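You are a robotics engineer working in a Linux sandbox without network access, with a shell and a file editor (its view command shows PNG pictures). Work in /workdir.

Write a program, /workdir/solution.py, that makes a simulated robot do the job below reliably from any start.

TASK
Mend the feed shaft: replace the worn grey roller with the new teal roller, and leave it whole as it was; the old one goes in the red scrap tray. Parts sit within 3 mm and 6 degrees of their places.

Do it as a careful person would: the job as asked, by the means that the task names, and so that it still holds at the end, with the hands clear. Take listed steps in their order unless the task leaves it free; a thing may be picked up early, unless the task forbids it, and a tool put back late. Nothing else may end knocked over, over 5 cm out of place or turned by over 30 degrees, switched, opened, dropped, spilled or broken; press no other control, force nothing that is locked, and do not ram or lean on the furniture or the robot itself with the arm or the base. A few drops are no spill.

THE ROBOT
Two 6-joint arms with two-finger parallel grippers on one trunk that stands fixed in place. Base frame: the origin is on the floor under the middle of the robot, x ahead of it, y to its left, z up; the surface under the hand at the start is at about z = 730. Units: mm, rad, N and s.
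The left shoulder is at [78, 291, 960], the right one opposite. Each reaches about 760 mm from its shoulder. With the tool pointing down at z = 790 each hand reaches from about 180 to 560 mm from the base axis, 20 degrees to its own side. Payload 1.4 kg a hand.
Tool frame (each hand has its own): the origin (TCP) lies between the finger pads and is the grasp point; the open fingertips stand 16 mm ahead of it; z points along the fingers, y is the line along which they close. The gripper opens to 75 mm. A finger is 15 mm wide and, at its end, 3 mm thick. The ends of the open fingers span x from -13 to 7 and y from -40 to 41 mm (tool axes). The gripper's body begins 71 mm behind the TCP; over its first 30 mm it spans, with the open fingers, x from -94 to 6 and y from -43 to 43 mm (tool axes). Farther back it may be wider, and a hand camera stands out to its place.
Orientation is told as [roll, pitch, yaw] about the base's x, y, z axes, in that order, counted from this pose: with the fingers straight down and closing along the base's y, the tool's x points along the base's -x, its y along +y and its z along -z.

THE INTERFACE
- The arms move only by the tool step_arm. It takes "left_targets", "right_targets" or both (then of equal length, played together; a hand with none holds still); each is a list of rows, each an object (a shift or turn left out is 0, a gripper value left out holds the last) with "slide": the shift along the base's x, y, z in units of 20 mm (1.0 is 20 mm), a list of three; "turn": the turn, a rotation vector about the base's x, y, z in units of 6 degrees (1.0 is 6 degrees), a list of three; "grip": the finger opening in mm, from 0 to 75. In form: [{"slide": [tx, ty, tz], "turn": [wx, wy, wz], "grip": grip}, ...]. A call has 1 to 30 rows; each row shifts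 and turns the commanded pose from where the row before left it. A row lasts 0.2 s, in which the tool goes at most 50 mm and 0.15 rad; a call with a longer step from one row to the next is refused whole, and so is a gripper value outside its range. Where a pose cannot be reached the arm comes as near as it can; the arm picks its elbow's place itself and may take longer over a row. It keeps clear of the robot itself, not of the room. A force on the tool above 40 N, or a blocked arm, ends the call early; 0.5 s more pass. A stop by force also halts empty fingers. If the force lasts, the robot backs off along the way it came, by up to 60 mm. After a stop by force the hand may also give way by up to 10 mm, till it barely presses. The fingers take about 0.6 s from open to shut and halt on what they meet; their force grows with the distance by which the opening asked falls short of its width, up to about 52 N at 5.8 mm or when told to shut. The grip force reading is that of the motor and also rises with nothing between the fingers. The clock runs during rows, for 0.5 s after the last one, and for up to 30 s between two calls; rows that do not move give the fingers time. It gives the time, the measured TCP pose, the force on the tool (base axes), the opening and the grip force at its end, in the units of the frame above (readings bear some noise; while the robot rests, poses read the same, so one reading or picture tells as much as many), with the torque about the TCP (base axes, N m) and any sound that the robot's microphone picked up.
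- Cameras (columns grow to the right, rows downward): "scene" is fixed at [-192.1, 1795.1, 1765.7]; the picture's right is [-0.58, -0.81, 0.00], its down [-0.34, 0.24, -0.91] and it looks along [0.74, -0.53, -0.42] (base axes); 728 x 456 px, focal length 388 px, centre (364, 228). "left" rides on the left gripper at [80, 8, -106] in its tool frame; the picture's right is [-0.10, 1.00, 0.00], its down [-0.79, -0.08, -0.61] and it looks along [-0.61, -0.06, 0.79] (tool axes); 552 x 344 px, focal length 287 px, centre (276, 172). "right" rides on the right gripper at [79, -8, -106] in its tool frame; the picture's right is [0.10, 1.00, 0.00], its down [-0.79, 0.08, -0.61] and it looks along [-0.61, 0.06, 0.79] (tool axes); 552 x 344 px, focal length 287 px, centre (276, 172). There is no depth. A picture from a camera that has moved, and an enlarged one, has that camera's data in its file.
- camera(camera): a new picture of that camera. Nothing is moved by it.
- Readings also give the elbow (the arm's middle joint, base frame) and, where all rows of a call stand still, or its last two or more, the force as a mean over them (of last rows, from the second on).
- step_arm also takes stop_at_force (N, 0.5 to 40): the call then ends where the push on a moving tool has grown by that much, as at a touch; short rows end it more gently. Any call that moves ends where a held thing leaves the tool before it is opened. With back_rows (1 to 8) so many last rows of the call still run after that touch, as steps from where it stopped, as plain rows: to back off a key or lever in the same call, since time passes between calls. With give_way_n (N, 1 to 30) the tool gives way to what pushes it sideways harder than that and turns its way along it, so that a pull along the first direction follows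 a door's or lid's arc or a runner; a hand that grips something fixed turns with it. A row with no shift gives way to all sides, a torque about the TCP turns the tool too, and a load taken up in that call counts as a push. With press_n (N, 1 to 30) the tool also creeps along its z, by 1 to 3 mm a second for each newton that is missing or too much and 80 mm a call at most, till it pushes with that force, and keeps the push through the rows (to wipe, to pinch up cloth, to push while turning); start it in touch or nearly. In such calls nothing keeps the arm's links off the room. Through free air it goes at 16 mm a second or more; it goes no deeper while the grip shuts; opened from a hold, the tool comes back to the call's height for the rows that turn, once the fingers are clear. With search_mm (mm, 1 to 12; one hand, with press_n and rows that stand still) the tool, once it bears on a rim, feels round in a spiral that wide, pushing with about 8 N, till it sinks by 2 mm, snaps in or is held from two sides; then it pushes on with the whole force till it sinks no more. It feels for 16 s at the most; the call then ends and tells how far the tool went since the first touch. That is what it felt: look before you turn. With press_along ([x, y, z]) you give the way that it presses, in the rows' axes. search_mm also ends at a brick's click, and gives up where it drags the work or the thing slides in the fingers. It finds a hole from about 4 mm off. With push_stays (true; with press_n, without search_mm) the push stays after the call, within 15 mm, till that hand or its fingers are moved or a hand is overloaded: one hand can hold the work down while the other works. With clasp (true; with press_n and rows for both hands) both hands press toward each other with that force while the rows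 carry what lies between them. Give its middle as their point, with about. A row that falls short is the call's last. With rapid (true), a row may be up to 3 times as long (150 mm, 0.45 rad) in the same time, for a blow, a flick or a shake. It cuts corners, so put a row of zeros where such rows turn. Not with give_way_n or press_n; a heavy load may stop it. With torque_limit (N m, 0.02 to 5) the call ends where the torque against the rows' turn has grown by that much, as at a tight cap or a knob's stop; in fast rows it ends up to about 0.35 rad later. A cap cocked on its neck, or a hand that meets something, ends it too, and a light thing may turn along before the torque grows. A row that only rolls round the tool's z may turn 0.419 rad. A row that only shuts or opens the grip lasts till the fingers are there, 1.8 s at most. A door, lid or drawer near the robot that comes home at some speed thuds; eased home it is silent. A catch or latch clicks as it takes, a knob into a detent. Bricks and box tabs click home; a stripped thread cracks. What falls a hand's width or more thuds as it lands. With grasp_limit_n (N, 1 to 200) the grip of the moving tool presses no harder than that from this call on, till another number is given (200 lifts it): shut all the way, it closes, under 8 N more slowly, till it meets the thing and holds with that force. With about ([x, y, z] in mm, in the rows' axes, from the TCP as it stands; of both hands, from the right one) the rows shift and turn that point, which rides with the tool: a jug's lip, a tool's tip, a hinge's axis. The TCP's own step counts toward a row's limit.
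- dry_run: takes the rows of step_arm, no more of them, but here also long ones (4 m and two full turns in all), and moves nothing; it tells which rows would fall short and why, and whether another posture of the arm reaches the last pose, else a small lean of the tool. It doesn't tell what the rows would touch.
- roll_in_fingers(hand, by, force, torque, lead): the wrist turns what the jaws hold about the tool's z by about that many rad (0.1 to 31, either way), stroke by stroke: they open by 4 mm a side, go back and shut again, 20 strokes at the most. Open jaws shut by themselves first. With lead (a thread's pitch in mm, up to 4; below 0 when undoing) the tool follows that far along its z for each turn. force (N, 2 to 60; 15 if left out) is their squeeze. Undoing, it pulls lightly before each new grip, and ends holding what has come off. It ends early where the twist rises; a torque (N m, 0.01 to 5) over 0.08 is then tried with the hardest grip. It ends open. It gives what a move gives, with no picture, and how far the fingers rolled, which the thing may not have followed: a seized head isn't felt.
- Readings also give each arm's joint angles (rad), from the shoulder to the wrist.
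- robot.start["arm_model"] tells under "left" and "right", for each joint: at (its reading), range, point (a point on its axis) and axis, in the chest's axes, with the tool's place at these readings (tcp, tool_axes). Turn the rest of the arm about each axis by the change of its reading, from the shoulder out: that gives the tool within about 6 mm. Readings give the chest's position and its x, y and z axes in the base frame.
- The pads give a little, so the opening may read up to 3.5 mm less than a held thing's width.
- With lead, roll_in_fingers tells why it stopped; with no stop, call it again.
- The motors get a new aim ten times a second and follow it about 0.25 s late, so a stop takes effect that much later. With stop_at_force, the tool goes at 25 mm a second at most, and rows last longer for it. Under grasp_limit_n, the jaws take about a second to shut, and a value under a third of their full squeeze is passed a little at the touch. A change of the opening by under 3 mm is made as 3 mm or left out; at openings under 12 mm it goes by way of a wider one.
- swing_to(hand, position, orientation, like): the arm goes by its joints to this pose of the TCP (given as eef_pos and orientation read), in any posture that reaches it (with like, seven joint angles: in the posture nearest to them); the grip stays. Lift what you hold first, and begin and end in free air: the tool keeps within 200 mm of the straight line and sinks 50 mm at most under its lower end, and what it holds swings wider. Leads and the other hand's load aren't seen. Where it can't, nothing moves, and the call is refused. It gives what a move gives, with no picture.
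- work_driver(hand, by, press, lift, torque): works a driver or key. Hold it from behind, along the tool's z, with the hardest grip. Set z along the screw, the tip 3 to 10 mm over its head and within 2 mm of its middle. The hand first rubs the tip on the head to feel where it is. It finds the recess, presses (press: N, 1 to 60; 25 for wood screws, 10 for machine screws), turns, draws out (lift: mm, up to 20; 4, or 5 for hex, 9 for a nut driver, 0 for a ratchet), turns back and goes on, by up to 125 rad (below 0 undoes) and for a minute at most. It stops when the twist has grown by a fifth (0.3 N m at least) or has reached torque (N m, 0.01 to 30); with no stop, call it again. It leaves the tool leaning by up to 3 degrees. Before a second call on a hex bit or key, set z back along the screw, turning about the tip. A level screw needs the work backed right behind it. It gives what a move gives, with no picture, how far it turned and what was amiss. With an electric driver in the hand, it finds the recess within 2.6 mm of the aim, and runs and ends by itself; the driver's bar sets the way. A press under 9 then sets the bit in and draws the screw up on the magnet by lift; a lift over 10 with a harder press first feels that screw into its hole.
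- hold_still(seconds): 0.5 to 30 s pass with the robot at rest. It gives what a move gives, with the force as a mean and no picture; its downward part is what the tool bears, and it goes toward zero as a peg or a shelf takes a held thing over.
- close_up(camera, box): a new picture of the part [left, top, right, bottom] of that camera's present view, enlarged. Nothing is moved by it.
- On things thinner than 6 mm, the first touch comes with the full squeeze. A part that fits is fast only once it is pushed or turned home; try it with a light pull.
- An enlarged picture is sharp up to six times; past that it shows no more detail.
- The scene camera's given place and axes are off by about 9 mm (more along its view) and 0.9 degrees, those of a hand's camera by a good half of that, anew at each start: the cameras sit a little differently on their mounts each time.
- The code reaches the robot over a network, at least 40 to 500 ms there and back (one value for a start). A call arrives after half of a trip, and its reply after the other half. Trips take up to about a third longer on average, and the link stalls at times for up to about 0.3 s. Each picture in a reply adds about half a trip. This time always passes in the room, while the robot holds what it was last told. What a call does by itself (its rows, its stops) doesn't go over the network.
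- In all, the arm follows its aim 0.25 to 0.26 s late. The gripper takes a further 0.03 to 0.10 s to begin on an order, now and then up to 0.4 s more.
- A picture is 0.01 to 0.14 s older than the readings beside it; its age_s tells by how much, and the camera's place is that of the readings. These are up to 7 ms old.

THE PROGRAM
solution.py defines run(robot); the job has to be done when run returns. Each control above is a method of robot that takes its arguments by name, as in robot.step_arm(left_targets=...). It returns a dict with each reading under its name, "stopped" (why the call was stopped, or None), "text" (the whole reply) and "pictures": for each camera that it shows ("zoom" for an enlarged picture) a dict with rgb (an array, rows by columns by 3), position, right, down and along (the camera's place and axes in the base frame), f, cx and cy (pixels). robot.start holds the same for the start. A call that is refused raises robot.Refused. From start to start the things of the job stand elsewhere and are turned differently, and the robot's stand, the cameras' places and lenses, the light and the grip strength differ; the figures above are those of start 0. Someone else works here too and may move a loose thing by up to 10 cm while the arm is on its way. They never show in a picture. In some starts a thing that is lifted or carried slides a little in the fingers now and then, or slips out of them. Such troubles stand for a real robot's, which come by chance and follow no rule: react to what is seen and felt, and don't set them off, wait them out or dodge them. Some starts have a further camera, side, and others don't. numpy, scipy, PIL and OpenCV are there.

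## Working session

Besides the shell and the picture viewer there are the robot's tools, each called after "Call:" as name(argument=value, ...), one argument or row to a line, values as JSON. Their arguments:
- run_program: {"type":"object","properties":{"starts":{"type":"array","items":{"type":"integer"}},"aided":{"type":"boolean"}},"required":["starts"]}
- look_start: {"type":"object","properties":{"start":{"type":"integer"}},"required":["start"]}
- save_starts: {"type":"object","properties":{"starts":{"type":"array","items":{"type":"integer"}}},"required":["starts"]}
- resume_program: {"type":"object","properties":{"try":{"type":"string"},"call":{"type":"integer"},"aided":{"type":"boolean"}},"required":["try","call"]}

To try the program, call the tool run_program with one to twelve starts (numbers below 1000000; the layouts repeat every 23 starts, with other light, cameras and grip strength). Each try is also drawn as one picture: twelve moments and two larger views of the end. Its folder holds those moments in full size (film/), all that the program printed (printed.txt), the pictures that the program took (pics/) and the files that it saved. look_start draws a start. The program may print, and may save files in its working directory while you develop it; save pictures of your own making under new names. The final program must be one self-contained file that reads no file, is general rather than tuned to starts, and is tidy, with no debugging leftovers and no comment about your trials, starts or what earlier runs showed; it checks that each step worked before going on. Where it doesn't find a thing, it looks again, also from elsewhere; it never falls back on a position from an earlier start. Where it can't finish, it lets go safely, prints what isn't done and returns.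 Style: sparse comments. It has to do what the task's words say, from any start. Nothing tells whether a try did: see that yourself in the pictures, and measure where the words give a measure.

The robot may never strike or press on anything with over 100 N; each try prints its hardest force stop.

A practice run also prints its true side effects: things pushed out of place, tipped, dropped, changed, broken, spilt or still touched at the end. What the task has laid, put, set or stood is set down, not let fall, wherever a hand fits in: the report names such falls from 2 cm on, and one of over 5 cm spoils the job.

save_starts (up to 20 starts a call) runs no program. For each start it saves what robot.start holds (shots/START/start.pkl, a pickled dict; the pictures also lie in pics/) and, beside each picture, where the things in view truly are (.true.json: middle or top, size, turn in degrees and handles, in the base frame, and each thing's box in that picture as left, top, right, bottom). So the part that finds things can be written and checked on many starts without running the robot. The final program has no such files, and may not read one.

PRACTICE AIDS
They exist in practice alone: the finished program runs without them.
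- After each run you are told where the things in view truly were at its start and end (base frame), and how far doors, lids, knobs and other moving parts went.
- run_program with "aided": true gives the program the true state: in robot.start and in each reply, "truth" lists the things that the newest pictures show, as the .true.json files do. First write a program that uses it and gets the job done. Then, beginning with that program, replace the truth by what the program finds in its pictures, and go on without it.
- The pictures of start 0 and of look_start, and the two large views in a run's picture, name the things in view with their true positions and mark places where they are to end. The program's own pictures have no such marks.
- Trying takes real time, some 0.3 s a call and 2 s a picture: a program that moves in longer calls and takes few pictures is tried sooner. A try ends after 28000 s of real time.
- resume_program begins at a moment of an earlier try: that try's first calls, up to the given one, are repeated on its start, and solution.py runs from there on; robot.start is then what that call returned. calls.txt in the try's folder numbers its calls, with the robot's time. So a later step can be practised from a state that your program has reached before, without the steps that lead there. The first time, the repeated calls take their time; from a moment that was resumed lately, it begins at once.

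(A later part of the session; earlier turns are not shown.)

```bash
cd /workdir && cat src/f_plan.py src/d_hand.py
```

```text
OPENING = 20  # how much wider than a part the fingers open

# the tool's pose in the part's frame, the part's width there, and a penalty for being off square
Grasp = namedtuple("Grasp", "tool width skew")


def grasps(part):
    """The ways of holding an upright part by its sides."""
    radius, flat = part.body.radius, part.body.flat

    def grasp(yaw, width, centre=0.0, skew=0.0):
        return Grasp(tip_at([centre, 0, part.hold] - 3 * heading(yaw), yaw, part.pitch), width, skew)

    if not part.flatted:
        return [grasp(rad(yaw), 2 * radius) for yaw in (range(15, 360, 30) if part.keyed else range(0, 360, 10))]
    return ([grasp(rad(end + skew), 2 * radius, skew=rad(abs(skew)) / 4)
             for end in (0, 180) for skew in (-22, -11, 0, 11, 22)]
            + [grasp(rad(yaw), radius + flat, (flat - radius) / 2) for yaw in (-90, 90)])


def loose_grasps(part, place):
    """The ways of taking a part by its sides or ends however it lies, with the fingertips just clear of the surface."""
    floor, middle = part.foot(place)[2], UP * (part.body.low + part.body.high) / 2
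    lean = bearing(place.axis if abs(place.axis[2]) < 0.99 else place.R[:, 0])
    for yaw, pitch in product(lean + rad(np.arange(0, 360, 10)), rad([52, 45, 36, 25, 10, -10, -25])):
        axes = attitude(yaw, pitch)
        across = axes[:, 1] @ place.R
        by_ends, skew = abs(across[2]) > 0.7, min(abs(across[2]), norm(across[:2]))
        if skew < (0.25 if by_ends else 0.1):
            extent = (part.corners - middle) @ across
            tool = Pose(place(middle + across * (extent.max() + extent.min()) / 2) - 9 * axes[:, 2], axes)
            tool += UP * max(floor + 2.5 - tool([TIP, TIP * [-1, 1, 1]])[:, 2].min(), 0)
            on_corner = part.flatted and 0.38 < abs(across[0]) < 0.99
            yield Grasp(place.inv * tool, np.ptp(extent), 3 * skew + 0.5 * by_ends + 0.6 * on_corner)


def release_pitches(part, held, standing):
    """Tool pitches at which a part that is let go ends standing, or else on its side, as (its lean, pitch)."""
    if abs(held.axis[1]) > 0.7:
        return [] if standing else [(0, rad(25)), (0, rad(10))]
    level, options = np.arctan2(-held.axis[0], -held.axis[2]), set()
    turns, leeway = ((0, 180)[:1 + part.reversible], 25) if standing else ((-90, 90), 7 if part is GEAR else 18)
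    for best, (low, high) in product(wrap(level + rad(turns)), rad([(-38, 56), (-32, 50), (-26, 44), (-20, 38)])):
        options.add((abs(best - np.clip(best, low, high)), np.clip(best, low, high)))
    return sorted(option for option in options if option[0] < rad(leeway))


def all_release_pitches(part, held):
    return [pitch for standing in (True, False) for _, pitch in release_pitches(part, held, standing)]


def facing(tool):
    """The yaw of a tool pose."""
    return bearing(tool.R[:, 1]) - np.pi / 2


def strain(hand, tool, lean=0.0):
    """How far a tool pose is turned from the arm's easiest yaw."""
    return abs(wrap(facing(tool) - hand.yaw_to(tool.p) - lean))


def stretch(hand, spots, yaws, pitch):
    """How far tool poses at these spots and yaws lie outside the arm's comfortable range."""
    ways = np.stack([np.cos(yaws), np.sin(yaws)], -1)
    wrist, camera = (spots[:, None, :2] + ways * (attitude(0, pitch) @ point)[0] for point in (WRIST, CAMERA))
    away = norm(wrist - hand.shoulder[:2])
    return np.max([away - 480 - 130 * min(pitch, 0), 240 - away, 240 - camera[..., 0], 0 * away], 0) / 40


def settled(part, axes):
    """How a part comes to rest when it is let go so turned."""
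    if part.reversible and axes[2, 2] < 0:
        axes = axes * [1, -1, -1]
    return swing(axes[:, 2], UP) @ axes if axes[2, 2] > 0.7 else axes


class Planner(Cell):
    def touches(self, points, margin, part=None):
        """Which points come within a margin of the loose things other than a part."""
        hit = self.over_tray(points, 8 + margin) & (points[:, 2] < TABLE + 38) & (part is not WORN)
        for other, place in self.places.items():
            if other is not part:
                near = norm((points - place(other.middle))[:, :2]) < other.body.radius + margin
                hit |= near & (points[:, 2] < place(other.corners)[:, 2].max() + 4 + margin)
        return hit

    def fits(self, hand, tool, gap, part, landing=False):
        """Whether the hand can come down to a pose and touch nothing but the part; a landing needs more room."""
        if strain(hand, tool) > rad(80) or norm((tool.p - hand.other.home.p)[:2]) < 225:
            return False
        points, margin = tool(gripper_points(round(gap))), max(7 - 2 * self.setbacks, 1) + 5 * landing
        height = points[:, 2] - TABLE
        apart = norm((points - self.stand.p)[:, :2]) - margin
        hit = (height < -4) | (apart < 22) & (height < 140 + margin) | (apart < 46) & (height < 20 + margin)
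        hit |= self.touches(points, margin, part) & ~(self.over_tray(points, -12) & self.over_tray(tool.p[None], -12))
        room, board = self.table.at(points)
        if landing:
            hit |= (room < 4) & (board > -24) & (height < BOARD) | self.unknown_ground(points)
            hit |= self.table.foreign[self.table.index(points)] & (height < 38)
        else:
            hit |= (board > 0) & (height < BOARD - 3 - self.setbacks)
            hit |= self.unknown_ground(points) & (norm(points[:, :2]) > norm(tool.p[:2]) + 70)
        return (not hit.any() and hand.arm.reaches(tool, 0.14 if landing else 0.1)
                and hand.arm.reaches(tool + 60 * UP, 0.09 if landing else 0.05))

    def spots(self, part):
        """Free places on the table or the board, the handiest first."""
        spots = self.stand.p + grid((260, 14), (420, 14), (0, 1))
        room, board = self.table.at(spots)
        spots[:, 2] = TABLE + BOARD * (board > 0)
        room, apart = np.maximum(room, board - 4), norm(spots - self.stand.p)
        good = (room > part.body.radius + 16) & (apart > 88) & ~self.over_tray(spots, 35)
        good &= (norm(spots[:, :2]) < norm(self.stand.p[:2]) + 40) | (board > 0)
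        for other, place in self.places.items():
            if other is not part:
                good &= norm((spots - place(other.middle))[:, :2]) > max(56 - 4 * self.setbacks, 44)
        for point in self.avoided:
            good &= norm((spots - point)[:, :2]) > 45
        cost = apart - 3 * np.minimum(room, 50) - np.minimum(self.table.inland[self.table.index(spots)], 125)
        cost += 0.3 * np.abs(norm((spots - self.left.shoulder)[:, :2]) - 450)
        return spots[good][np.argsort(cost[good])]

    def landings(self, hand, part, held, gap, pitch, spots):
        """Poses at which the hand, so pitched, can let go of a part that sits thus in its fingers."""
        options = sorted(product(range(len(spots)), range(-60, 61, 10)), key=lambda pair: pair[0] + pair[1] ** 2 / 50)
        for index, turn in options:
            spot = spots[index]
            place = part.resting(spot, attitude(hand.yaw_to(spot) + rad(turn), pitch) @ held.R)
            if self.fits(hand, place * held.inv, gap + OPENING, part, landing=len(spots) > 1):
                yield place

    def landing_in_tray(self, hand):
        for pitch in all_release_pitches(WORN, hand.held):
            for place in self.landings(hand, WORN, hand.held, hand.gap, pitch, [self.tray]):
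                return place
        raise Trouble("the tray is out of reach")

    def shaft_grasps(self, part, hands):
        """The hands and grasps that suit a part on the shaft, the easiest first."""
        options = []
        for hand, grasp in product(hands, grasps(part)):
            lean = -np.sign(hand.shoulder[1]) * rad(10 + 15 * self.variation)
            options.append((strain(hand, self.seat(part) * grasp.tool, lean) + grasp.skew, hand, grasp))
        for cost, hand, grasp in sorted(options, key=lambda option: option[0]):
            tools = [self.seat(part, height) * grasp.tool for height in (part.seat, SHAFT_TOP + 30)]
            tools.append(tools[0] - 50 * heading(facing(tools[0])))
            if cost < rad(52) and all(hand.arm.reaches(tool) for tool in tools):
                yield hand, grasp

    def suiting(self, part):
        """The hands and grasps with which a part may go on to where it belongs."""
        if part is WORN:
            return [(self.left, grasp) for grasp in grasps(part)]
        return list(self.shaft_grasps(part, self.hands if part is NEW else [self.left]))

    def taker(self, part, place, suiting, limit=70):
        """The first of these hands and grasps that can take the part where it stands, and the part's pose."""
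        options = [(hand, grasp, place) for hand, grasp in suiting if stands(place)]
        if not part.keyed:
            options = [(hand, grasp, upright(place.p, place.yaw + rad(turn)))
                       for hand, grasp, _ in options[:1] for turn in sorted(range(-180, 180, 10), key=abs)]
        for most, (hand, grasp, place) in product((40, limit), options):
            tool = place * grasp.tool
            if strain(hand, tool) < rad(most) and self.fits(hand, tool, grasp.width + OPENING, part):
                return hand, grasp, place
        return None

    def next_effort(self, part, axes, suiting, spots, yaws):
        """How awkward the next grasp is after letting go at each spot and yaw; axes is the part's turn at yaw zero."""
        standing = axes[2, 2] > 0.7
        if not standing:
            ways = [(hand, yaws + bearing(-end * axes[:, 2]), 0)
                    for hand in self.hands for end in (1, -1)[:1 + part.reversible]]
        elif part.keyed:
            ways = [(hand, yaws + facing(Pose(R=axes) * grasp.tool), grasp.skew) for hand, grasp in suiting]
        else:
            ways = [(self.left, 0 * yaws + self.left.yaw_to(spots)[:, None], 0)]
        return np.min([wrap(yaw - hand.yaw_to(spots)[:, None]) ** 2 + skew
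                       + stretch(hand, spots, yaw, part.pitch if standing else rad(45)) for hand, yaw, skew in ways], 0)

    def relays(self, part, source, suiting, standing):
        """The ways to move a part and leave it standing, or else lying, as (hand, grasp, landing), easiest first."""
        spots, turns, options = self.spots(part), rad(np.arange(-70, 71, 10)), []
        spots = np.vstack([spots[:30:2], spots[30::3]])
        awkward = np.linspace(0, 0.4, len(spots))[:, None] + 0.5 * turns ** 2
        for hand, grasp in product(self.hands, loose_grasps(part, source)):
            tool, pitches = source * grasp.tool, release_pitches(part, grasp.tool.inv, standing)
            if not pitches or not self.fits(hand, tool, grasp.width + OPENING, part):
                continue
            effort = 0.5 * strain(hand, tool) ** 2 + 0.2 * abs(tool.axis[2] + 0.8) + grasp.skew + awkward
            yaws = hand.yaw_to(spots)[:, None] + turns
            for lean, pitch in pitches:
                axes = settled(part, attitude(0, pitch) @ grasp.tool.inv.R)
                costs = effort + 2 * (lean + stretch(hand, spots, yaws, pitch))
                costs += self.next_effort(part, axes, suiting, spots, yaws)
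                options += [(row.min(), hand, grasp, spot, yaw[row.argmin()], pitch)
                            for row, spot, yaw in zip(costs, spots, yaws)]
        for _, hand, grasp, spot, yaw, pitch in sorted(options, key=lambda option: option[0])[:6000]:
            place = part.resting(spot, attitude(yaw, pitch) @ grasp.tool.inv.R)
            if self.fits(hand, place * grasp.tool, grasp.width + OPENING, part, landing=True):
                yield hand, grasp, place

    def plan_relay(self, part):
        """A hand, grasp and landing after which the part can be taken where it belongs, or at least be stood up."""
        source, suiting = self.places[part], self.suiting(part)
        for standing in (True, False):
            first, tried = None, [source]
            for hand, grasp, place in islice(self.relays(part, source, suiting, standing), 400):
                rest = part.resting(part.foot(place), settled(part, place.R))
                if len(tried) > 30 or any(alike(rest, other, 25, 0.15) for other in tried):
                    continue
                if self.taker(part, rest, suiting, 55) if standing else any(self.relays(part, rest, suiting, True)):
                    return hand, grasp, place
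                first, tried = first or (hand, grasp, place), tried + [rest]
            if first:
                return first
        self.lose(part, source(part.middle))
        raise Trouble(f"the {part.name} is out of reach")

    def holding_pose(self, hand):
        """Where the hand's shut fingertips press on the stand's foot from the side."""
        for turn, pitch in product((0, 12, -10, 24, 36), (55, 45)):
            yaw = hand.yaw_to(self.stand.p) + rad(turn)
            axes = attitude(yaw, rad(pitch), rad(-90))
            tool = Pose(self.stand.p + (BASE_TOP + 2) * UP - 19 * heading(yaw) - 16 * axes[:, 2], axes)
            points = tool(gripper_points(0)) - 12 * heading(yaw)
            if hand.arm.reaches(tool, 0.05) and not self.touches(points, 8).any():
                return tool
        raise Trouble("the stand can't be held down")

    def lookouts(self, hand, tools, gap):
        """Poses from which the other hand sees the shaft's tip from the side, clear of this one at these poses."""
        taken = KDTree(np.vstack([tool(gripper_points(round(gap))) for tool in tools]))
        links, arm = KDTree(np.vstack([hand.arm.skeleton(tool) for tool in tools])), hand.other.arm
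        for distance, spread, pitch in product((310, 350, 400), (75, 65, 85, 55, 100, 45), (28, 22, 38, 14)):
            yaw = facing(tools[0]) + np.sign(hand.shoulder[1]) * rad(spread)
            pose = looking_at(self.stand.p + 75 * UP, distance, yaw, rad(pitch), rad(40))
            points = pose(gripper_points(75))
            if (taken.query(points)[0].min() > 25 and self.clear_above(points) and arm.reaches(pose, 0.05)
                    and links.query(arm.skeleton(pose))[0].min() > 125):
                yield pose
Shot = namedtuple("Shot", "picture camera read q gap beside")


class Hand:
    def __init__(self, robot, side, sounds):
        start = robot.start
        self.robot, self.side, self.sounds, self.other = robot, side, sounds, None
        self.arm = Arm(start["arm_model"][side], Pose(start["chest position"], np.array(start["chest axes"]).T))
        self.shoulder = self.arm.points[0]
        self.offsets, self.lag, self.mount = np.zeros(6), np.zeros(6), Pose()
        self.white = white_of(start["pictures"][side]["rgb"])
        self.note(start)
        self.command = self.read
        self.whole = self.load = self.seen = self.held = None
        self.least_gap, self.blocked = 0, False
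        self.home = Pose([260, np.sign(self.shoulder[1]) * 340, TABLE + 230], attitude(0, rad(10)))

    def note(self, reply):
        side = self.side
        turn = Rotation.from_euler("xyz", reply[side + "_orientation"]).as_matrix()
        self.read = Pose(reply[side + "_eef_pos"], turn @ attitude(0, 0))
        self.q = np.array(reply[side + "_joint angles"])[JOINTS]
        self.gap, self.force = reply[side + "_finger_gap"], np.array(reply[side + "_ft_force"])

    def drift(self, q):
        """What takes the tool's pose as read to its pose in the world."""
        return self.arm.forward(q + self.offsets)[0] * self.arm.forward(q)[0].inv

    @property
    def pose(self):
        return self.drift(self.q) * self.read

    @property
    def lost_load(self):
        return self.load and self.gap < self.least_gap

    def yaw_to(self, point):
        return bearing((point - self.shoulder).T)

    def aim(self, goal, push=(0, 0, 0)):
        """The command that holds the tool at goal while it pushes with that force."""
        q = self.q + self.arm.inverse(goal)[0] - self.arm.inverse(self.pose)[0]
        tool, jacobian = self.arm.forward(q)
        bent = self.arm.forward(q + jacobian[:3].T @ push / 1000 / JOINT_STIFFNESS)[0]
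        wanted = bent * tool.inv * self.drift(q).inv * goal
        return Pose(wanted.p + self.lag[:3], spin(self.lag[3:]) @ wanted.R)

    def play(self, rows, **options):
        """Runs the rows and tells whether all of them were carried out."""
        for first in range(0, len(rows), 30):
            try:
                reply = self.robot.step_arm(**{self.side + "_targets": rows[first:first + 30]}, **options)
            except self.robot.Refused as refusal:
                self.rebase()
                raise Trouble(f"a move was refused: {refusal}") from None
            self.note(reply)
            self.other.note(reply)
            self.sounds += [sound for sound in reply.get("heard", "").split(", ") if sound in ("snap", "pop")]
            self.blocked = bool(reply["stopped"])
            done = not self.blocked and "out of reach" not in reply["text"]
            if not done:
                self.rebase()
            if self.lost_load:
                raise Trouble(f"the {self.load.name} slipped out of the {self.side} hand")
            if not done:
                return False
        return True

    def rebase(self):
        self.command = Pose(self.read.p + self.lag[:3], spin(self.lag[3:]) @ self.read.R)

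    def move(self, *goals, step=40, push=(0, 0, 0), learn=0.4, rest=1, **options):
        """Goes through the goals by at most step a row; learn is the share of the final miss to allow for later."""
        rows = []
        for goal in goals:
            command = self.aim(goal, push)
            shift, turn = command.p - self.command.p, spin_of(command.R @ self.command.R.T)
            count = int(max(norm(shift) / step, norm(turn) / 0.12)) + 1
            rows += [{"slide": (shift / count / 20).tolist(), "turn": (turn / count / rad(6)).tolist()}] * count
            self.command = command
        done = self.play(rows + [{}] * rest, **options)
        if done:
            lag = np.r_[self.command.p - self.read.p, spin_of(self.command.R @ self.read.R.T)]
            self.lag += learn * (lag - self.lag)
        return done

    def raised(self, pose, height):
        """The pose lifted to a height, with the fingers leaning out or in as far as the reach demands."""
        hinge = heading(self.yaw_to(pose.p) - np.pi / 2)
        place = pose.p + UP * max(height - pose.p[2], 0)
        poses = [Pose(place, spin(hinge * lean) @ pose.R) for lean in rad([0, 12, -15, 24, -30, 40, -45])]
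        return next((pose for pose in poses if self.arm.reaches(pose, 0.06)), poses[0])

    def travel(self, goal, alone=True):
        """Goes up, across above everything on the table, and down to the goal; alone, the other hand makes room."""
        if alone:
            self.other.withdraw()
        for extra in (0, 70):
            here = self.pose
            height = max(TABLE + 185, min(here.p[2], goal.p[2])) + extra
            first, last = self.raised(here, height), self.raised(goal, height)
            route = [first, self.raised(first.toward(last, 0.5), height), last] * (not alike(here, goal, 60, 0.3))
            if self.move(*route, goal, step=22 if self.load else 40) or alike(self.pose, goal, 15, 0.1):
                return
            if self.blocked:
                break
        self.arm.missed = self.arm.missed[-3:] + [goal]
        raise Trouble(f"the {self.side} hand didn't get where it should")

    def withdraw(self):
        if norm(self.pose.p - self.home.p) > 30:
            self.travel(self.home, alone=False)

    def viewpoints(self, point, distance, turn):
        """Poses from which the camera sees a point clear of the fingers."""
        for share, pitch in product((1, 0.5, 0), rad([15, 25, 5, -5, 35, -15])):
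            pose = looking_at(point, distance, self.yaw_to(point) + share * turn, pitch, rad(22))
            if self.arm.reaches(pose):
                yield pose

    def approach(self, goal, back, within=1.4, tries=3):
        """Comes to the goal the same way at each try, so that the joints' friction can be allowed for."""
        for _ in range(tries):
            self.move(goal + back, step=15, learn=0, rest=0)
            self.move(goal, step=4, learn=0.7)
            if norm(self.pose.p - goal.p) < within:
                return

    def feel_down(self, force, depth=0, **options):
        """Lets the load sink as far as it goes under a light push."""
        self.play([{}] * min(3 + int(depth / 2.5), 30), press_n=force, press_along=[0, 0, -1], **options)
        self.rebase()

    def grip(self, opening):
        self.load = None
        self.play([{"grip": float(min(opening, 75))}, {}, {}], grasp_limit_n=200)

    def squeeze(self, force):
        self.play([{"grip": 0.0}, {}], grasp_limit_n=force)

    def close_on(self, part, place):
        opening = self.gap
        self.grip(0)
        held = part.pinched(self.pose.inv * place, self.gap)
        width = np.ptp(held(part.corners)[:, 1])
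        if not min(width, part.body.radius + part.body.flat) - 4.5 < self.gap < max(width, 2 * part.body.radius) + 2:
            self.grip(opening)
            raise Trouble(f"the fingers missed the {part.name}")
        self.load, self.seen, self.held = part, held, held
        self.least_gap = min(self.gap - 4, 10)  # fingers that lose a part may shut on the shaft instead

    def carrying(self, place):
        """The tool pose that brings the load to a place."""
        return place * self.held.inv

    def touch_down(self, goal):
        """Lowers the load till it bears on something, and tells how far above the goal that was."""
        for force in (4, 6, 9):
            self.move(goal - 8 * UP, step=2, learn=0, rest=0, stop_at_force=force)
            if self.pose.p[2] - goal.p[2] < 3:
                break
        return self.pose.p[2] - goal.p[2]

    def slide(self, goal):
        """Draws the load up the shaft, easing it free where it binds; if it won't come, it is lowered again."""
        start, way = self.pose, unit(goal.p - self.pose.p)
        self.move(goal + way * min(5 - norm(goal.p - self.pose.p), 0), step=3, learn=0, rest=0)
        for attempt in range(6):
            if self.move(goal, step=5, learn=0, stop_at_force=6 + attempt):
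                return
            here = goal - way * (norm(goal.p - self.pose.p) + 2)
            self.rock(here, way, rad(3))
        self.touch_down(start)
        raise Trouble(f"the {self.load.name} sticks on the shaft")

    def rock(self, tool, axis, angle, **options):
        """Turns the load to and fro about its middle."""
        middle = (tool * self.held).p
        turns = [Pose(middle, spin(axis * angle * k)) * Pose(-middle) for k in (0, 1, -1, 0)]
        self.move(*[turn * tool for turn in turns], step=2, learn=0, **options)

    def shoot(self, point=None, span=None):
        """A picture, enlarged to span millimetres from top to bottom round the point if one is given."""
        if point is None:
            self.whole = self.framed(self.robot.camera(camera=self.side)["pictures"][self.side])
            return self.whole
        whole = self.view(self.whole._replace(read=self.read, q=self.q), bare=True)
        half = whole.size / 2 * np.clip(span / whole.grain(point) / whole.size[1], 1 / 6, 1)
        middle = np.clip(whole.project(point), half, whole.size - half)
        box = np.round(np.r_[middle - half, middle + half]).astype(int).tolist()
        return self.framed(self.robot.close_up(camera=self.side, box=box)["pictures"]["zoom"])

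    def framed(self, picture):
        axes = Rotation.from_matrix(np.array([picture[k] for k in ("right", "down", "along")]).T).as_matrix()
        picture = dict(picture, rgb=np.uint8(np.minimum(picture["rgb"] / self.white + 0.5, 255)))
        return Shot(picture, self.read.inv * Pose(picture["position"], axes), self.read, self.q, self.gap,
                    (self.other.read, self.other.q, self.other.gap))

    def view(self, shot, bare=False):
        tool = self.drift(shot.q) * shot.read
        read, q, gap = shot.beside
        blocks = [] if bare else gripper_blocks(tool, shot.gap)[1:] + gripper_blocks(self.other.drift(q) * read, gap)
        return View(shot.picture, tool * self.mount * shot.camera, blocks)

    def look(self, point=None, span=None):
        return self.view(self.shoot(point, span))

    def calibrate_mount(self, shots):
        """Finds where the camera truly sits from the outline of the fingers."""
        views = [View(shot.picture, shot.camera) for shot in shots]
        shape = partial(finger_outline, shots[0].gap)
        shifts = grid((14, 0.7), (14, 0.7), (18, 2)) @ views[0].camera.R.T
        widest = sorted(views, key=lambda view: view.focal)[:3]
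        start = Pose(shifts[sum(match(view, shape, Pose(), shifts) for view in widest).argmax()])
        found = fit(views, shape, start, (5, 5, 0.006, 0.006), (4, 3, 2, 2))
        self.mount = found.pose.inv
        return found.quality


def calibrate_joints(hands, sightings, guess):
    """Finds the joint offsets that make all sightings (hand, shot, stand in tool axes) agree on one upright stand."""
    def misses(x):
        for hand, offsets in zip(hands, x[2:].reshape(-1, 6)):
            hand.offsets = offsets.copy()
        middle = np.r_[x[:2], TABLE + 60]
        seen = [hand.drift(shot.q) * shot.read * stand for hand, shot, stand in sightings]
        return np.concatenate([np.r_[pose(60 * UP) - middle, 150 * pose.axis[:2]] for pose in seen] + [x[2:] / 0.05])

    start = np.r_[guess[:2], np.zeros(6 * len(hands))]
    best = least_squares(misses, start, loss="soft_l1", f_scale=1.5, x_scale=np.r_[1, 1, [0.003] * 6 * len(hands)]).x
    return np.r_[best[:2], TABLE], np.median(np.abs(misses(best)))
```

```bash
cd /workdir && cat src/b_shapes.py; sed -n 1,250p src/c_sight.py
```

```text
# edges, the outlines to rely on: s sides, b bottom, t top, n near rim, c corners of the flat, o mouth of a bore
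Solid = namedtuple("Solid", "radius low high edges colour bevels flat", defaults=(None, (0, 0), np.inf))
ROUND_BORE, KEYED_BORE = Solid(4.3, 0, 0, "o"), Solid(4.3, 0, 0, "o", flat=3.3)


@dataclass(eq=False)
class Part:
    name: str
    solids: list
    seat: float  # height of its lower end above the table when on the shaft
    hold: float  # height of the fingertips on it
    pitch: float = rad(30)
    reversible: bool = True

    def __post_init__(self):
        self.body = self.solids[0]
        self.colour = next(solid.colour for solid in self.solids if solid.colour)
        self.length = max(solid.high for solid in self.solids)
        self.middle = UP * self.length / 2
        self.flatted = self.body.flat < self.body.radius
        self.keyed = any(solid.flat < solid.radius for solid in self.solids)

    @cached_property
    def corners(self):
        return corners_of(self.solids)

    def resting(self, point, axes):
        """Its pose when it touches a level surface with its middle above a point of it."""
        return Pose(point - np.r_[(axes @ self.middle)[:2], (self.corners @ axes[2]).min()], axes)

    def foot(self, pose):
        """The point below its middle, level with its lowest corner."""
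        return np.r_[pose(self.middle)[:2], pose(self.corners)[:, 2].min()]

    def pinched(self, held, gap):
        """Its pose in the tool's frame once the pads have squared and centred it."""
        across = held.R[1]
        by_flat = self.flatted and gap < self.body.radius + self.body.flat + 1
        square = across * ([0, 0, 1] if abs(across[2]) > 0.7 else [1, 0, 0] if by_flat else [1, 1, 0])
        held = Pose(held(self.middle), held.R @ swing(unit(square), across)) * Pose(-self.middle)
        extent = held(self.corners)[:, 1]
        return held - np.array([0, extent.max() + extent.min(), 0]) / 2

    def levelled(self, pose):
        """The same pose, but exactly on end or on its side if it is nearly so."""
        rise = abs(pose.axis[2])
        axis = unit(pose.axis * [rise < 0.98, rise < 0.98, rise > 0.19])
        return Pose(pose(self.middle), swing(pose.axis, axis) @ pose.R) * Pose(-self.middle)

    def rests(self):
        """The ways in which it can be turned when it lies still."""
        turns = [spin(UP * yaw) for yaw in rad(np.arange(0, 360, 15))]
        ends = [np.eye(3)] + [spin([np.pi, 0, 0])] * (not self.reversible)
        sides = [spin([0, -np.pi / 2, 0])] + [spin([0, np.pi / 2, 0])] * self.flatted
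        return (turns if self.flatted else ends) + [turn @ side for side in sides for turn in turns]


def bored(solids, bore):
    return solids + [bore, bore._replace(low=solids[-1].high, high=solids[-1].high)]


def roller(name, colour):
    solids = [Solid(18, 0.5, 29.5, "sbtnc", colour, flat=10), Solid(8.4, 29.5, 30, "t", None, (0, 0.4))]
    return Part(name, bored(solids, KEYED_BORE), 30, 11, rad(36))


WORN, NEW = roller("worn grey roller", "grey"), roller("new teal roller", "teal")
SPACER = Part("spacer", bored([Solid(7.5, 0, 16, "sbt", "yellow", (0.3, 0.5))], ROUND_BORE), 60, 4)
FEED = Part("feed roller", bored([Solid(12, 0.7, 25.3, "sbt", "black", (0.9, 0.9)),
                                  Solid(8, 25.3, 26, "tn", None, (0, 0.4))], ROUND_BORE), 76, 8)
GEAR = Part("gear", bored([Solid(16.9, 0, 8, "s"), Solid(8, 8, 14, "sbtn", "grey", (0, 0.4))], KEYED_BORE),
            102, 2, reversible=False)
CAP = Part("cap", [Solid(8.5, 0, 14, "sbt", "blue", (0.3, 1.2)), ROUND_BORE], 117, 3, reversible=False)
MENDED = [NEW, SPACER, FEED, GEAR, CAP]
TEETH, FIRST_GAP = 32, rad(-1.5)  # the gear's teeth, and where a gap lies from its key

BOARD, BASE_TOP, SHAFT_TOP = 9.0, 18.0, 124.0
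THREADED = SHAFT_TOP - 12
STAND = [Solid(45, 2, BASE_TOP, "st", "dark", (0, 2.5)), Solid(11, BASE_TOP, 20, ""), Solid(7.5, 20, 30, "")]

# a finger's corners as (x, thickness, z) in tool axes
FINGER_EDGES = [[(5.3, 0, 16), (-5.4, 0, 16), (-19.5, 0, -0.6), (-34.3, 0, -26.2)],
                [(5.3, 0, 16), (5.7, 2.66, 16), (5.85, 7.57, -11.5), (5.8, 19.1, -38.6)]]
FINGER_BLOCKS = [[(6, 3, 16), (-6, 3, 16), (-20, 5, 0), (6, 8, -12), (-38, 14, -27), (6, 15, -27)],
                 [(-38, 14, -27), (6, 15, -27), (-95, 20, -49), (6, 38, -52), (-95, 38, -60)]]
TIP = np.array([5.5, 0, 16])
CAMERA_BLOCK = [(x, y, z) for x, z in ((0, -100), (0, -130), (96, -88), (96, -124)) for y in (-24, 24)]
PALM = [(x, y, z) for x in (-95, 8) for y in (-45, 45) for z in (-100, -61)]


def assembly(parts):
    """The stand with these parts on its shaft."""
    solids = [s._replace(low=s.low + part.seat, high=s.high + part.seat)
              for part in parts for s in part.solids if s.edges != "o"]
    bare = solids[-1].high if solids else STAND[-1].high
    return STAND + solids + [Solid(4, bare, SHAFT_TOP - 1.5, "st", flat=3)] * (bare < SHAFT_TOP)


def unkeyed(solids):
    """The same solids without the outlines that depend on their turn."""
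    return [solid._replace(edges="") if solid.flat < solid.radius else solid for solid in solids]


@lru_cache(None)
def section(solid):
    """Points round a solid's cross-section and the outward normals there."""
    corner = np.arccos(min(solid.flat / solid.radius, 1))
    angle = np.linspace(corner, 2 * np.pi - corner, 180)
    normals = np.c_[np.cos(angle), np.sin(angle), 0 * angle]
    rim = solid.radius * normals
    if corner:
        rim = np.vstack([rim, np.linspace(rim[-1], rim[0], 70)])
        normals = np.vstack([normals, np.tile([1.0, 0, 0], (70, 1))])
    return rim, normals


def corners_of(solids):
    return np.vstack([section(solid)[0][::5] + z * UP for solid in solids for z in (solid.low, solid.high)])


def solid_edges(solid, eye, step):
    rim, normals = section(solid)
    along = normals[:, [1, 0, 2]] * [-1, 1, 0]
    ahead = ((eye - rim) * normals).sum(1)
    facing = ahead > 0
    turning = facing != np.roll(facing, 1)
    usable = np.arange(len(rim)) % max(1, round(step * 29 / solid.radius)) == 0
    if solid.edges == "o":
        out = UP if solid.high else -UP
        above = eye @ out - solid.high
        usable &= above > 0.2 * norm(eye)
        key = norm(rim) < solid.radius - 0.01
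        mouth, sunk = usable & ~key, usable & (key | (above > ahead))
        points = np.vstack([(rim + 0.7 * normals)[mouth], (rim - 0.7 * out)[sunk]]) + solid.high * UP
        return points, np.vstack([along[mouth], along[sunk]])
    usable[(np.flatnonzero(turning)[:, None] + np.arange(-4, 4)) % len(rim)] = False
    lines = turning & ("s" in solid.edges)
    if "c" in solid.edges:
        lines[[0, 180]] |= facing[[0, 180]]
    low, high = solid.low + solid.bevels[0] + 0.7, solid.high - solid.bevels[1] - 0.7
    points = [(rim[lines, None] + np.arange(low, high, step)[:, None] * UP).reshape(-1, 3)]
    tangents = [np.tile(UP, (len(points[0]), 1))]
    for mark, height, sign, bevel in zip("bt", (solid.low, solid.high), (-1, 1), solid.bevels):
        above = sign * (eye[2] - height)
        keep = usable & (mark in solid.edges) & ((facing != (above > 0)) | (above > 0) & ("n" in solid.edges))
        inner = ((ahead + above > 0) != (above > 0))[:, None]
        points.append((rim + height * UP - bevel * np.where(inner, normals, sign * UP))[keep])
        tangents.append(along[keep])
    return np.vstack(points), np.vstack(tangents)


def in_sight(points, eye, solid, solids):
    """Which points of one solid the others leave visible."""
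    others = [other[:3] for other in solids if other is not solid and "o" not in (solid.edges, other.edges)]
    radius, low, high = np.reshape(others, (-1, 3)).T[..., None]
    way = eye - points
    ends = (np.array([low + 0.3, high - 0.3]) - points[:, 2]) / (way[:, 2] + 1e-9)
    first, last = np.maximum(ends.min(0), 0), ends.max(0)
    nearest = -(points * way)[:, :2].sum(1) / (way[:, :2] ** 2).sum(1)
    at = points[:, :2] + np.clip(nearest, first, np.maximum(first, last))[..., None] * way[:, :2]
    return ~((last > first) & (norm(at) < radius + 0.5)).any(0)


def outline(solids, eye, step):
    """Points on the visible edges of stacked cylinders, and the tangents there."""
    points, tangents = [np.zeros((0, 3))], [np.zeros((0, 3))]
    for solid in solids:
        if solid.edges:
            marks, along = solid_edges(solid, eye, step)
            seen = in_sight(marks, eye, solid, solids)
            points.append(marks[seen])
            tangents.append(along[seen])
    return np.vstack(points), np.vstack(tangents)


def patches(solids, eye):
    """For each coloured solid, its colour and visible points on its surface."""
    for solid in solids:
        if solid.colour:
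            radius = min(solid.radius, solid.flat)
            ring = radius * np.array([heading(bearing(eye) + a) for a in (-0.6, 0, 0.6, -1.6, 1.6)])
            points = np.vstack([ring[:3] + UP * (solid.low + k * (solid.high - solid.low)) for k in (0.3, 0.7)]
                               + [0.85 * ring + UP * solid.high])
            points = points[in_sight(points, eye, solid, solids)]
            if len(points):
                yield solid.colour, points


def finger_outline(gap, eye, _step):
    points, tangents = [], []
    for side in (-1, 1):
        for corners in FINGER_EDGES[int(side * eye[1] > gap / 2 - 8):]:
            corners = (np.array(corners) + [0, gap / 2, 0]) * [1, side, 1]
            for a, b in zip(corners, corners[1:]):
                share = np.linspace(0.15, 0.85, 2 + int(norm(b - a) / 3))[:, None]
                points.append(a + share * (b - a))
                tangents.append(unit(b - a) + 0 * share)
    return np.vstack(points), np.vstack(tangents)


def gripper_corners(gap):
    blocks = [np.array(CAMERA_BLOCK), np.array(PALM) * [1, 1 + gap / 112, 1]]
    for block in map(np.array, FINGER_BLOCKS):
        block = np.vstack([block, block * [1, 0, 1]]) + [0, gap / 2, 0]
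        blocks += [block, block * [1, -1, 1]]
    return blocks


def gripper_blocks(pose, gap):
    """The gripper as convex blocks, its camera first, each given by its bounding planes."""
    return [ConvexHull(pose(block)).equations for block in gripper_corners(gap)]


@lru_cache(None)
def gripper_points(gap):
    points = [a + share * (b - a) for block in gripper_corners(gap) for a, b in combinations(block, 2)
              for share in np.linspace(0, 1, 2 + int(norm(b - a) / 15))]
    return np.array(points)


def tip_at(point, yaw, pitch):
    """The tool pose that puts the lowest corners of the fingers on either side of a point."""
    axes = attitude(yaw, pitch)
    return Pose(point - axes @ TIP, axes)


def looking_at(point, distance, yaw, pitch, ahead):
    """The tool pose whose camera has a point at that distance, and at an angle ahead of where the fingers point."""
    axes = attitude(yaw, pitch)
    return Pose(point - distance * attitude(yaw, pitch + ahead)[:, 2] - axes @ CAMERA, axes)
HUES = {"red": (3, 12, 0.6), "yellow": (39, 14, 0.56), "teal": (168, 25, 0.35), "blue": (227, 18, 0.34)}


def white_of(rgb):
    """The camera's colour cast, taken from the palest quarter of a picture."""
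    pale = rgb[rgb.min(-1) >= np.percentile(rgb.min(-1), 75)] + 1.0
    return np.median(pale / pale.mean(1, keepdims=True), 0).clip(0.9, 1.1)


class View:
    """A picture with the place of its camera and the grippers that may hide things in it."""

    def __init__(self, picture, camera, blocks=()):
        self.rgb = picture["rgb"]
        self.size = np.array(self.rgb.shape[1::-1])
        self.focal = picture["f"]
        self.centre = np.array([picture["cx"], picture["cy"]]) - 0.5
        self.camera, self.blocks = camera, blocks
        self.smooth = cv2.GaussianBlur(np.float32(self.rgb), (0, 0), 0.8)

    def project(self, points):
        local = (points - self.camera.p) @ self.camera.R
        return self.centre + self.focal * local[..., :2] / np.maximum(local[..., 2:], 1)

    def ray(self, pixels):
        flat = (np.asarray(pixels, float) - self.centre) / self.focal
        return unit(np.concatenate([flat, np.ones_like(flat[..., :1])], -1) @ self.camera.R.T)

    def at_height(self, pixels, height):
        ray = self.ray(pixels)
        return self.camera.p + ray * (height - self.camera.p[2]) / np.minimum(ray[..., 2:], -1e-3)

    def grain(self, point):
        """Millimetres to a pixel at a point."""
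        return (point - self.camera.p) @ self.camera.axis / self.focal

    def shows(self, points, margin=0.4):
        pixels = self.project(points)
        seen = ((pixels > 3) & (pixels < self.size - 4)).all(-1)
        for planes in self.blocks:
            near = planes[:, :3] @ self.camera.p + planes[:, 3] - margin
            far = points[seen] @ planes[:, :3].T + (planes[:, 3] - margin)
            if ((near > 0) & (far > 0)).any(-1).all():
                continue
            cross = near / (near - far + 1e-9)
            enter, leave = np.where(far < near, cross, 0).max(-1), np.where(far > near, cross, 1).min(-1)
            seen[seen] = np.maximum(enter, 0) >= np.minimum(leave, 1)
        return seen

    def sample(self, image, pixels):
        rows = pixels.reshape(len(pixels), -1, 2).astype(np.float32)
        values = cv2.remap(image, rows, None, cv2.INTER_LINEAR, borderMode=cv2.BORDER_REPLICATE)
        return values.reshape(pixels.shape[:-1] + image.shape[2:])

    @cached_property
    def light(self):
        return 255 * (self.smooth / 255) ** 1.8

    @cached_property
    def slopes(self):
        """Edge strength from 0 to 255 across each of eight directions."""
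        image = cv2.GaussianBlur(16 * np.sqrt(np.float32(self.rgb) + 5), (0, 0), 1.5)
        dx, dy = cv2.Sobel(image, -1, 1, 0) / 8, cv2.Sobel(image, -1, 0, 1) / 8
        across = np.array([np.sqrt(cv2.transform((dx * np.cos(way) + dy * np.sin(way)) ** 2, np.ones((1, 3))))
                           for way in np.float32(np.arange(8) * np.pi / 8)])
        strength = np.maximum(across - np.roll(across, 4, 0), 0)
        return np.pad(np.uint8(255 * strength / (strength + 5)), ((0, 0), (1, 1), (1, 1)))

    @cached_property
    def texture(self):
        return self.slopes.max(0)[1:-1, 1:-1]

    @cached_property
    def colours(self):
        hue, strength, value = cv2.split(cv2.cvtColor(self.smooth, cv2.COLOR_RGB2HSV))
        lit = (value > 18) | (value > 6) & (strength > 0.7)
        masks = {name: lit & (np.abs((hue - middle + 180) % 360 - 180) < width) & (strength > least)
                 for name, (middle, width, least) in HUES.items()}
        bright = np.percentile(value, 85)
        masks.update(black=value < 12 + 0.2 * bright, grey=strength < 0.43,
                     dark=(value < 25 + 0.5 * bright) & ((strength < 0.3) | (np.abs(hue - 225) < 50)))
        return {name: np.uint8(mask) for name, mask in masks.items()}

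    @cached_property
    def oddness(self):
        """How much each pixel stands out from the surface round it, from 0 to 1."""
        around = cv2.medianBlur(np.ascontiguousarray(self.rgb, np.uint8), 71)
        contrast = np.tanh(2 * norm(np.log((self.smooth + 12) / (around + 12.0))))
        return np.float32(0.4 * contrast + 0.6 * self.texture / 255)

    def shifted(self, shift):
        view = copy(self)
        view.camera = self.camera + shift
        view.blocks = [np.c_[planes[:, :3], planes[:, 3] - planes[:, :3] @ shift] for planes in self.blocks]
        return view

    def without(self, corners):
        """The same view, not to be trusted where a convex thing hides it."""
        view = copy(self)
        view.blocks = [*self.blocks, ConvexHull(corners).equations]
        return view

    def normals(self, points, tangents):
        return unit(self.project(points + 0.1 * tangents) - self.project(points))[:, ::-1] * [-1, 1]

    def edges(self, points, tangents, reach):
        """Where the picture's edges lie next to predicted ones: pixels, normals and how clear they are."""
        pixels, normals = self.project(points), self.normals(points, tangents)
        steps = np.arange(-reach - 1, reach + 1.01, 0.5)
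        line = pixels[:, None] + steps[:, None] * normals[:, None]
        beside = 2 * normals[:, None, ::-1] * [-1, 1]
        light = sum(self.sample(self.light, line + k * beside) for k in (-1, 0, 1)) / 3
        slope, steps = norm(light[:, 2:] - light[:, :-2]), steps[1:-1]
        best = np.argmax(slope * np.exp(-0.8 * (steps / reach) ** 2), 1).clip(1, len(steps) - 2)
        before, peak, after = (slope[np.arange(len(best)), best + k] for k in (-1, 0, 1))
        offset = steps[best] + 0.5 * np.clip((before - after) / np.minimum(before - 2 * peak + after, -1e-6) / 2, -1, 1)
        level = light[np.arange(len(best)), best + 1].mean(-1)
        return pixels + offset[:, None] * normals, normals, peak ** 2 / (peak ** 2 + 2 + 0.5 * level)


def seen_edges(view, shape, pose, step):
    eye = pose.inv(view.camera.p)
    points, tangents = shape(eye, step) if callable(shape) else outline(shape, eye, step)
    seen = view.shows(pose(points))
    return points[seen], tangents[seen], seen.sum() / max(len(seen), 1)


def match(view, shape, pose, shifts=np.zeros((1, 3))):
    """How well the outline lies on the picture's edges for each shift of the pose."""
    points, tangents, _ = seen_edges(view, shape, pose, 5 * view.grain(pose.p))
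    if len(points) < 6:
        return np.zeros(len(shifts))
    points = pose(points)
    normals = view.normals(points, tangents @ pose.R.T)
    way = np.round(np.arctan2(normals[:, 1], normals[:, 0]) * 8 / np.pi).astype(int) % 8
    local, scores = np.float32(view.camera.inv(points).T[:, None]), []
    (column, row), rows = (view.centre + 1).tolist(), int(view.size[1]) + 2
    for some in np.array_split(np.float32(shifts @ view.camera.R), 1 + len(shifts) // 400):
        x, y, z = local + some.T[..., None]
        scale = float(view.focal) / np.maximum(z, 1)
        y = np.clip(y * scale + row, 0, rows - 1) + np.float32(way * rows)
        scores.append(cv2.remap(view.slopes.reshape(8 * rows, -1), x * scale + column, y, cv2.INTER_NEAREST).mean(1))
    return np.concatenate(scores) / 255


def grid(*spans):
    """All combinations of values from -reach to reach, for each (reach, step)."""
    axes = [np.arange(-int(reach / step), int(reach / step) + 1) * step for reach, step in spans]
    return np.stack(np.meshgrid(*axes, indexing="ij"), -1).reshape(-1, len(axes))


def hunt(view, shape, pose, reach, lean=0.0, middle=0.0):
    """The best match within reach of the pose, leaning by up to lean about a point at height middle."""
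    pivot = pose(UP * middle)
    sight = swing(view.camera.axis, unit(pivot - view.camera.p)) @ view.camera.R
    step = 2 * view.grain(pivot)
    shifts = grid((reach, step), (reach, step), (min(reach, 14), 0.035 * norm(pivot - view.camera.p))) @ sight.T
    best = (-1, pose)
    for turn in grid((lean, 0.06), (0, 1), (lean, 0.03)) @ sight.T:
        leaning = Pose(pivot, spin(turn) @ pose.R) * Pose(-UP * middle)
        scores = match(view, shape, leaning, shifts)
        if scores.max() > best[0]:
            best = scores.max(), leaning + shifts[scores.argmax()]
    return best[1]


class Fit(namedtuple("Fit", "pose quality share count")):
    """A pose, the share of its outline that lies on edges, the share in view, and the outline's length in points."""

    @property
    def evidence(self):
        return self.count * (self.quality - 0.25)


def fit(views, shape, pose, spread, reaches=(6, 4, 3, 2.5), prior=None, hinge=np.zeros(3)):
    """Refines a pose on the edges.

    spread is its doubt about the prior as (level, height, lean, turn); about the hinge it may swing freely.
    """
    prior = pose if prior is None else prior
    doubts = np.vstack([np.diag(np.array(spread, float)[[0, 0, 1, 2, 2, 3]]), np.r_[0, 0, 0, 0.15 * hinge]])
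    doubts = doubts @ np.kron(np.eye(2), prior.R)
    stiffness = np.linalg.inv(doubts.T @ doubts)
    for reach in reaches:
        marks, shares = [], []
        for view in views:
            points, tangents, share = seen_edges(view, shape, pose, 3 * view.grain(pose.p))
            shares.append(share)
            if len(points):
                marks.append((view, points, *view.edges(pose(points), tangents @ pose.R.T, reach)))
        if not marks:
            return Fit(pose, 0.0, 0.0, 0)
        clear = np.concatenate([mark[4] for mark in marks])
        for _ in range(3):
            misses, slopes = [], []
            for view, points, pixels, normals, _ in marks:
                local = (view.camera.inv * pose)(points)
                pull = np.c_[normals, -(normals * local[:, :2]).sum(1) / local[:, 2]] * view.focal / local[:, 2:]
                pull = pull @ view.camera.R.T @ pose.R
                misses.append(((view.project(pose(points)) - pixels) * normals).sum(1))
                slopes.append(np.c_[pull, np.cross(points, pull)])
            miss, slope = np.concatenate(misses), np.vstack(slopes)
            weighted = slope.T * clear / (1 + (3.5 * miss / reach) ** 2) ** 2
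            away = prior.inv * pose
            pose = pose.nudged(-np.linalg.solve(weighted @ slope + stiffness,
                                                weighted @ miss + stiffness @ np.r_[away.p, spin_of(away.R)]))
    return Fit(pose, np.mean((np.abs(miss) < 1) & (clear > 0.3)), max(shares), len(miss))


def colour_share(view, solids, pose, shifts=np.zeros((1, 3))):
    """How much of the solids, above all the first, shows their colours, for each shift of the pose."""
    shares = []
    for colour, points in patches(solids, pose.inv(view.camera.p)):
        points = pose(points)
        points = points[view.shows(points)] if len(shifts) == 1 else points
        if len(points):
            shares.append(view.sample(view.colours[colour], view.project(points + shifts[:, None])).mean(1))
    return np.minimum(np.mean(shares, 0), shares[0] + 0.2) if shares else np.zeros(len(shifts))


def track(view, solids, pose, reach, spread, lean=0.0):
    """The pose of a thing that is expected within reach of a pose, or None if it isn't there."""
    middle = max(solid.high for solid in solids) / 2
    found = fit([view], solids, hunt(view, solids, pose, reach, lean, middle), spread, prior=pose)
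    there = found.quality > 0.4 and found.share > 0.3 and colour_share(view, solids, found.pose)[0] > 0.55
    return found.pose if there else None


def search(views, solids, centre, reach, count=4):
    """The likeliest places within reach (x, y) of centre for a thing that stands at centre's height."""
    found = []
    for view, offset in product(views, grid((reach[0] + 30, 60), (reach[1] + 30, 60), (0, 1))):
        pose = Pose(centre + offset)
        if view.grain(pose.p) < 0.1:
            continue
        step = max(1.5, 1.3 * view.grain(pose.p))
        shifts = grid((31, step), (31, step), (0, 1))
        shifts = shifts[view.shows(pose.p + shifts + UP * solids[0].high / 2)]
        shares = colour_share(view, solids, pose, shifts) if len(shifts) > 1 else np.zeros(1)
        if shares.max() > 0.4:
            scores = shares * (0.15 + match(view, solids, pose, shifts))
            found.append((scores.max(), pose.p + shifts[scores.argmax()]))
    places = []
    for _, place in sorted(found, key=lambda item: -item[0]):
        if all(norm(place - other) > 30 for other in places):
            places.append(place)
    return places[:count]


def likely_places(views, part, cells, weights, count=5):
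```

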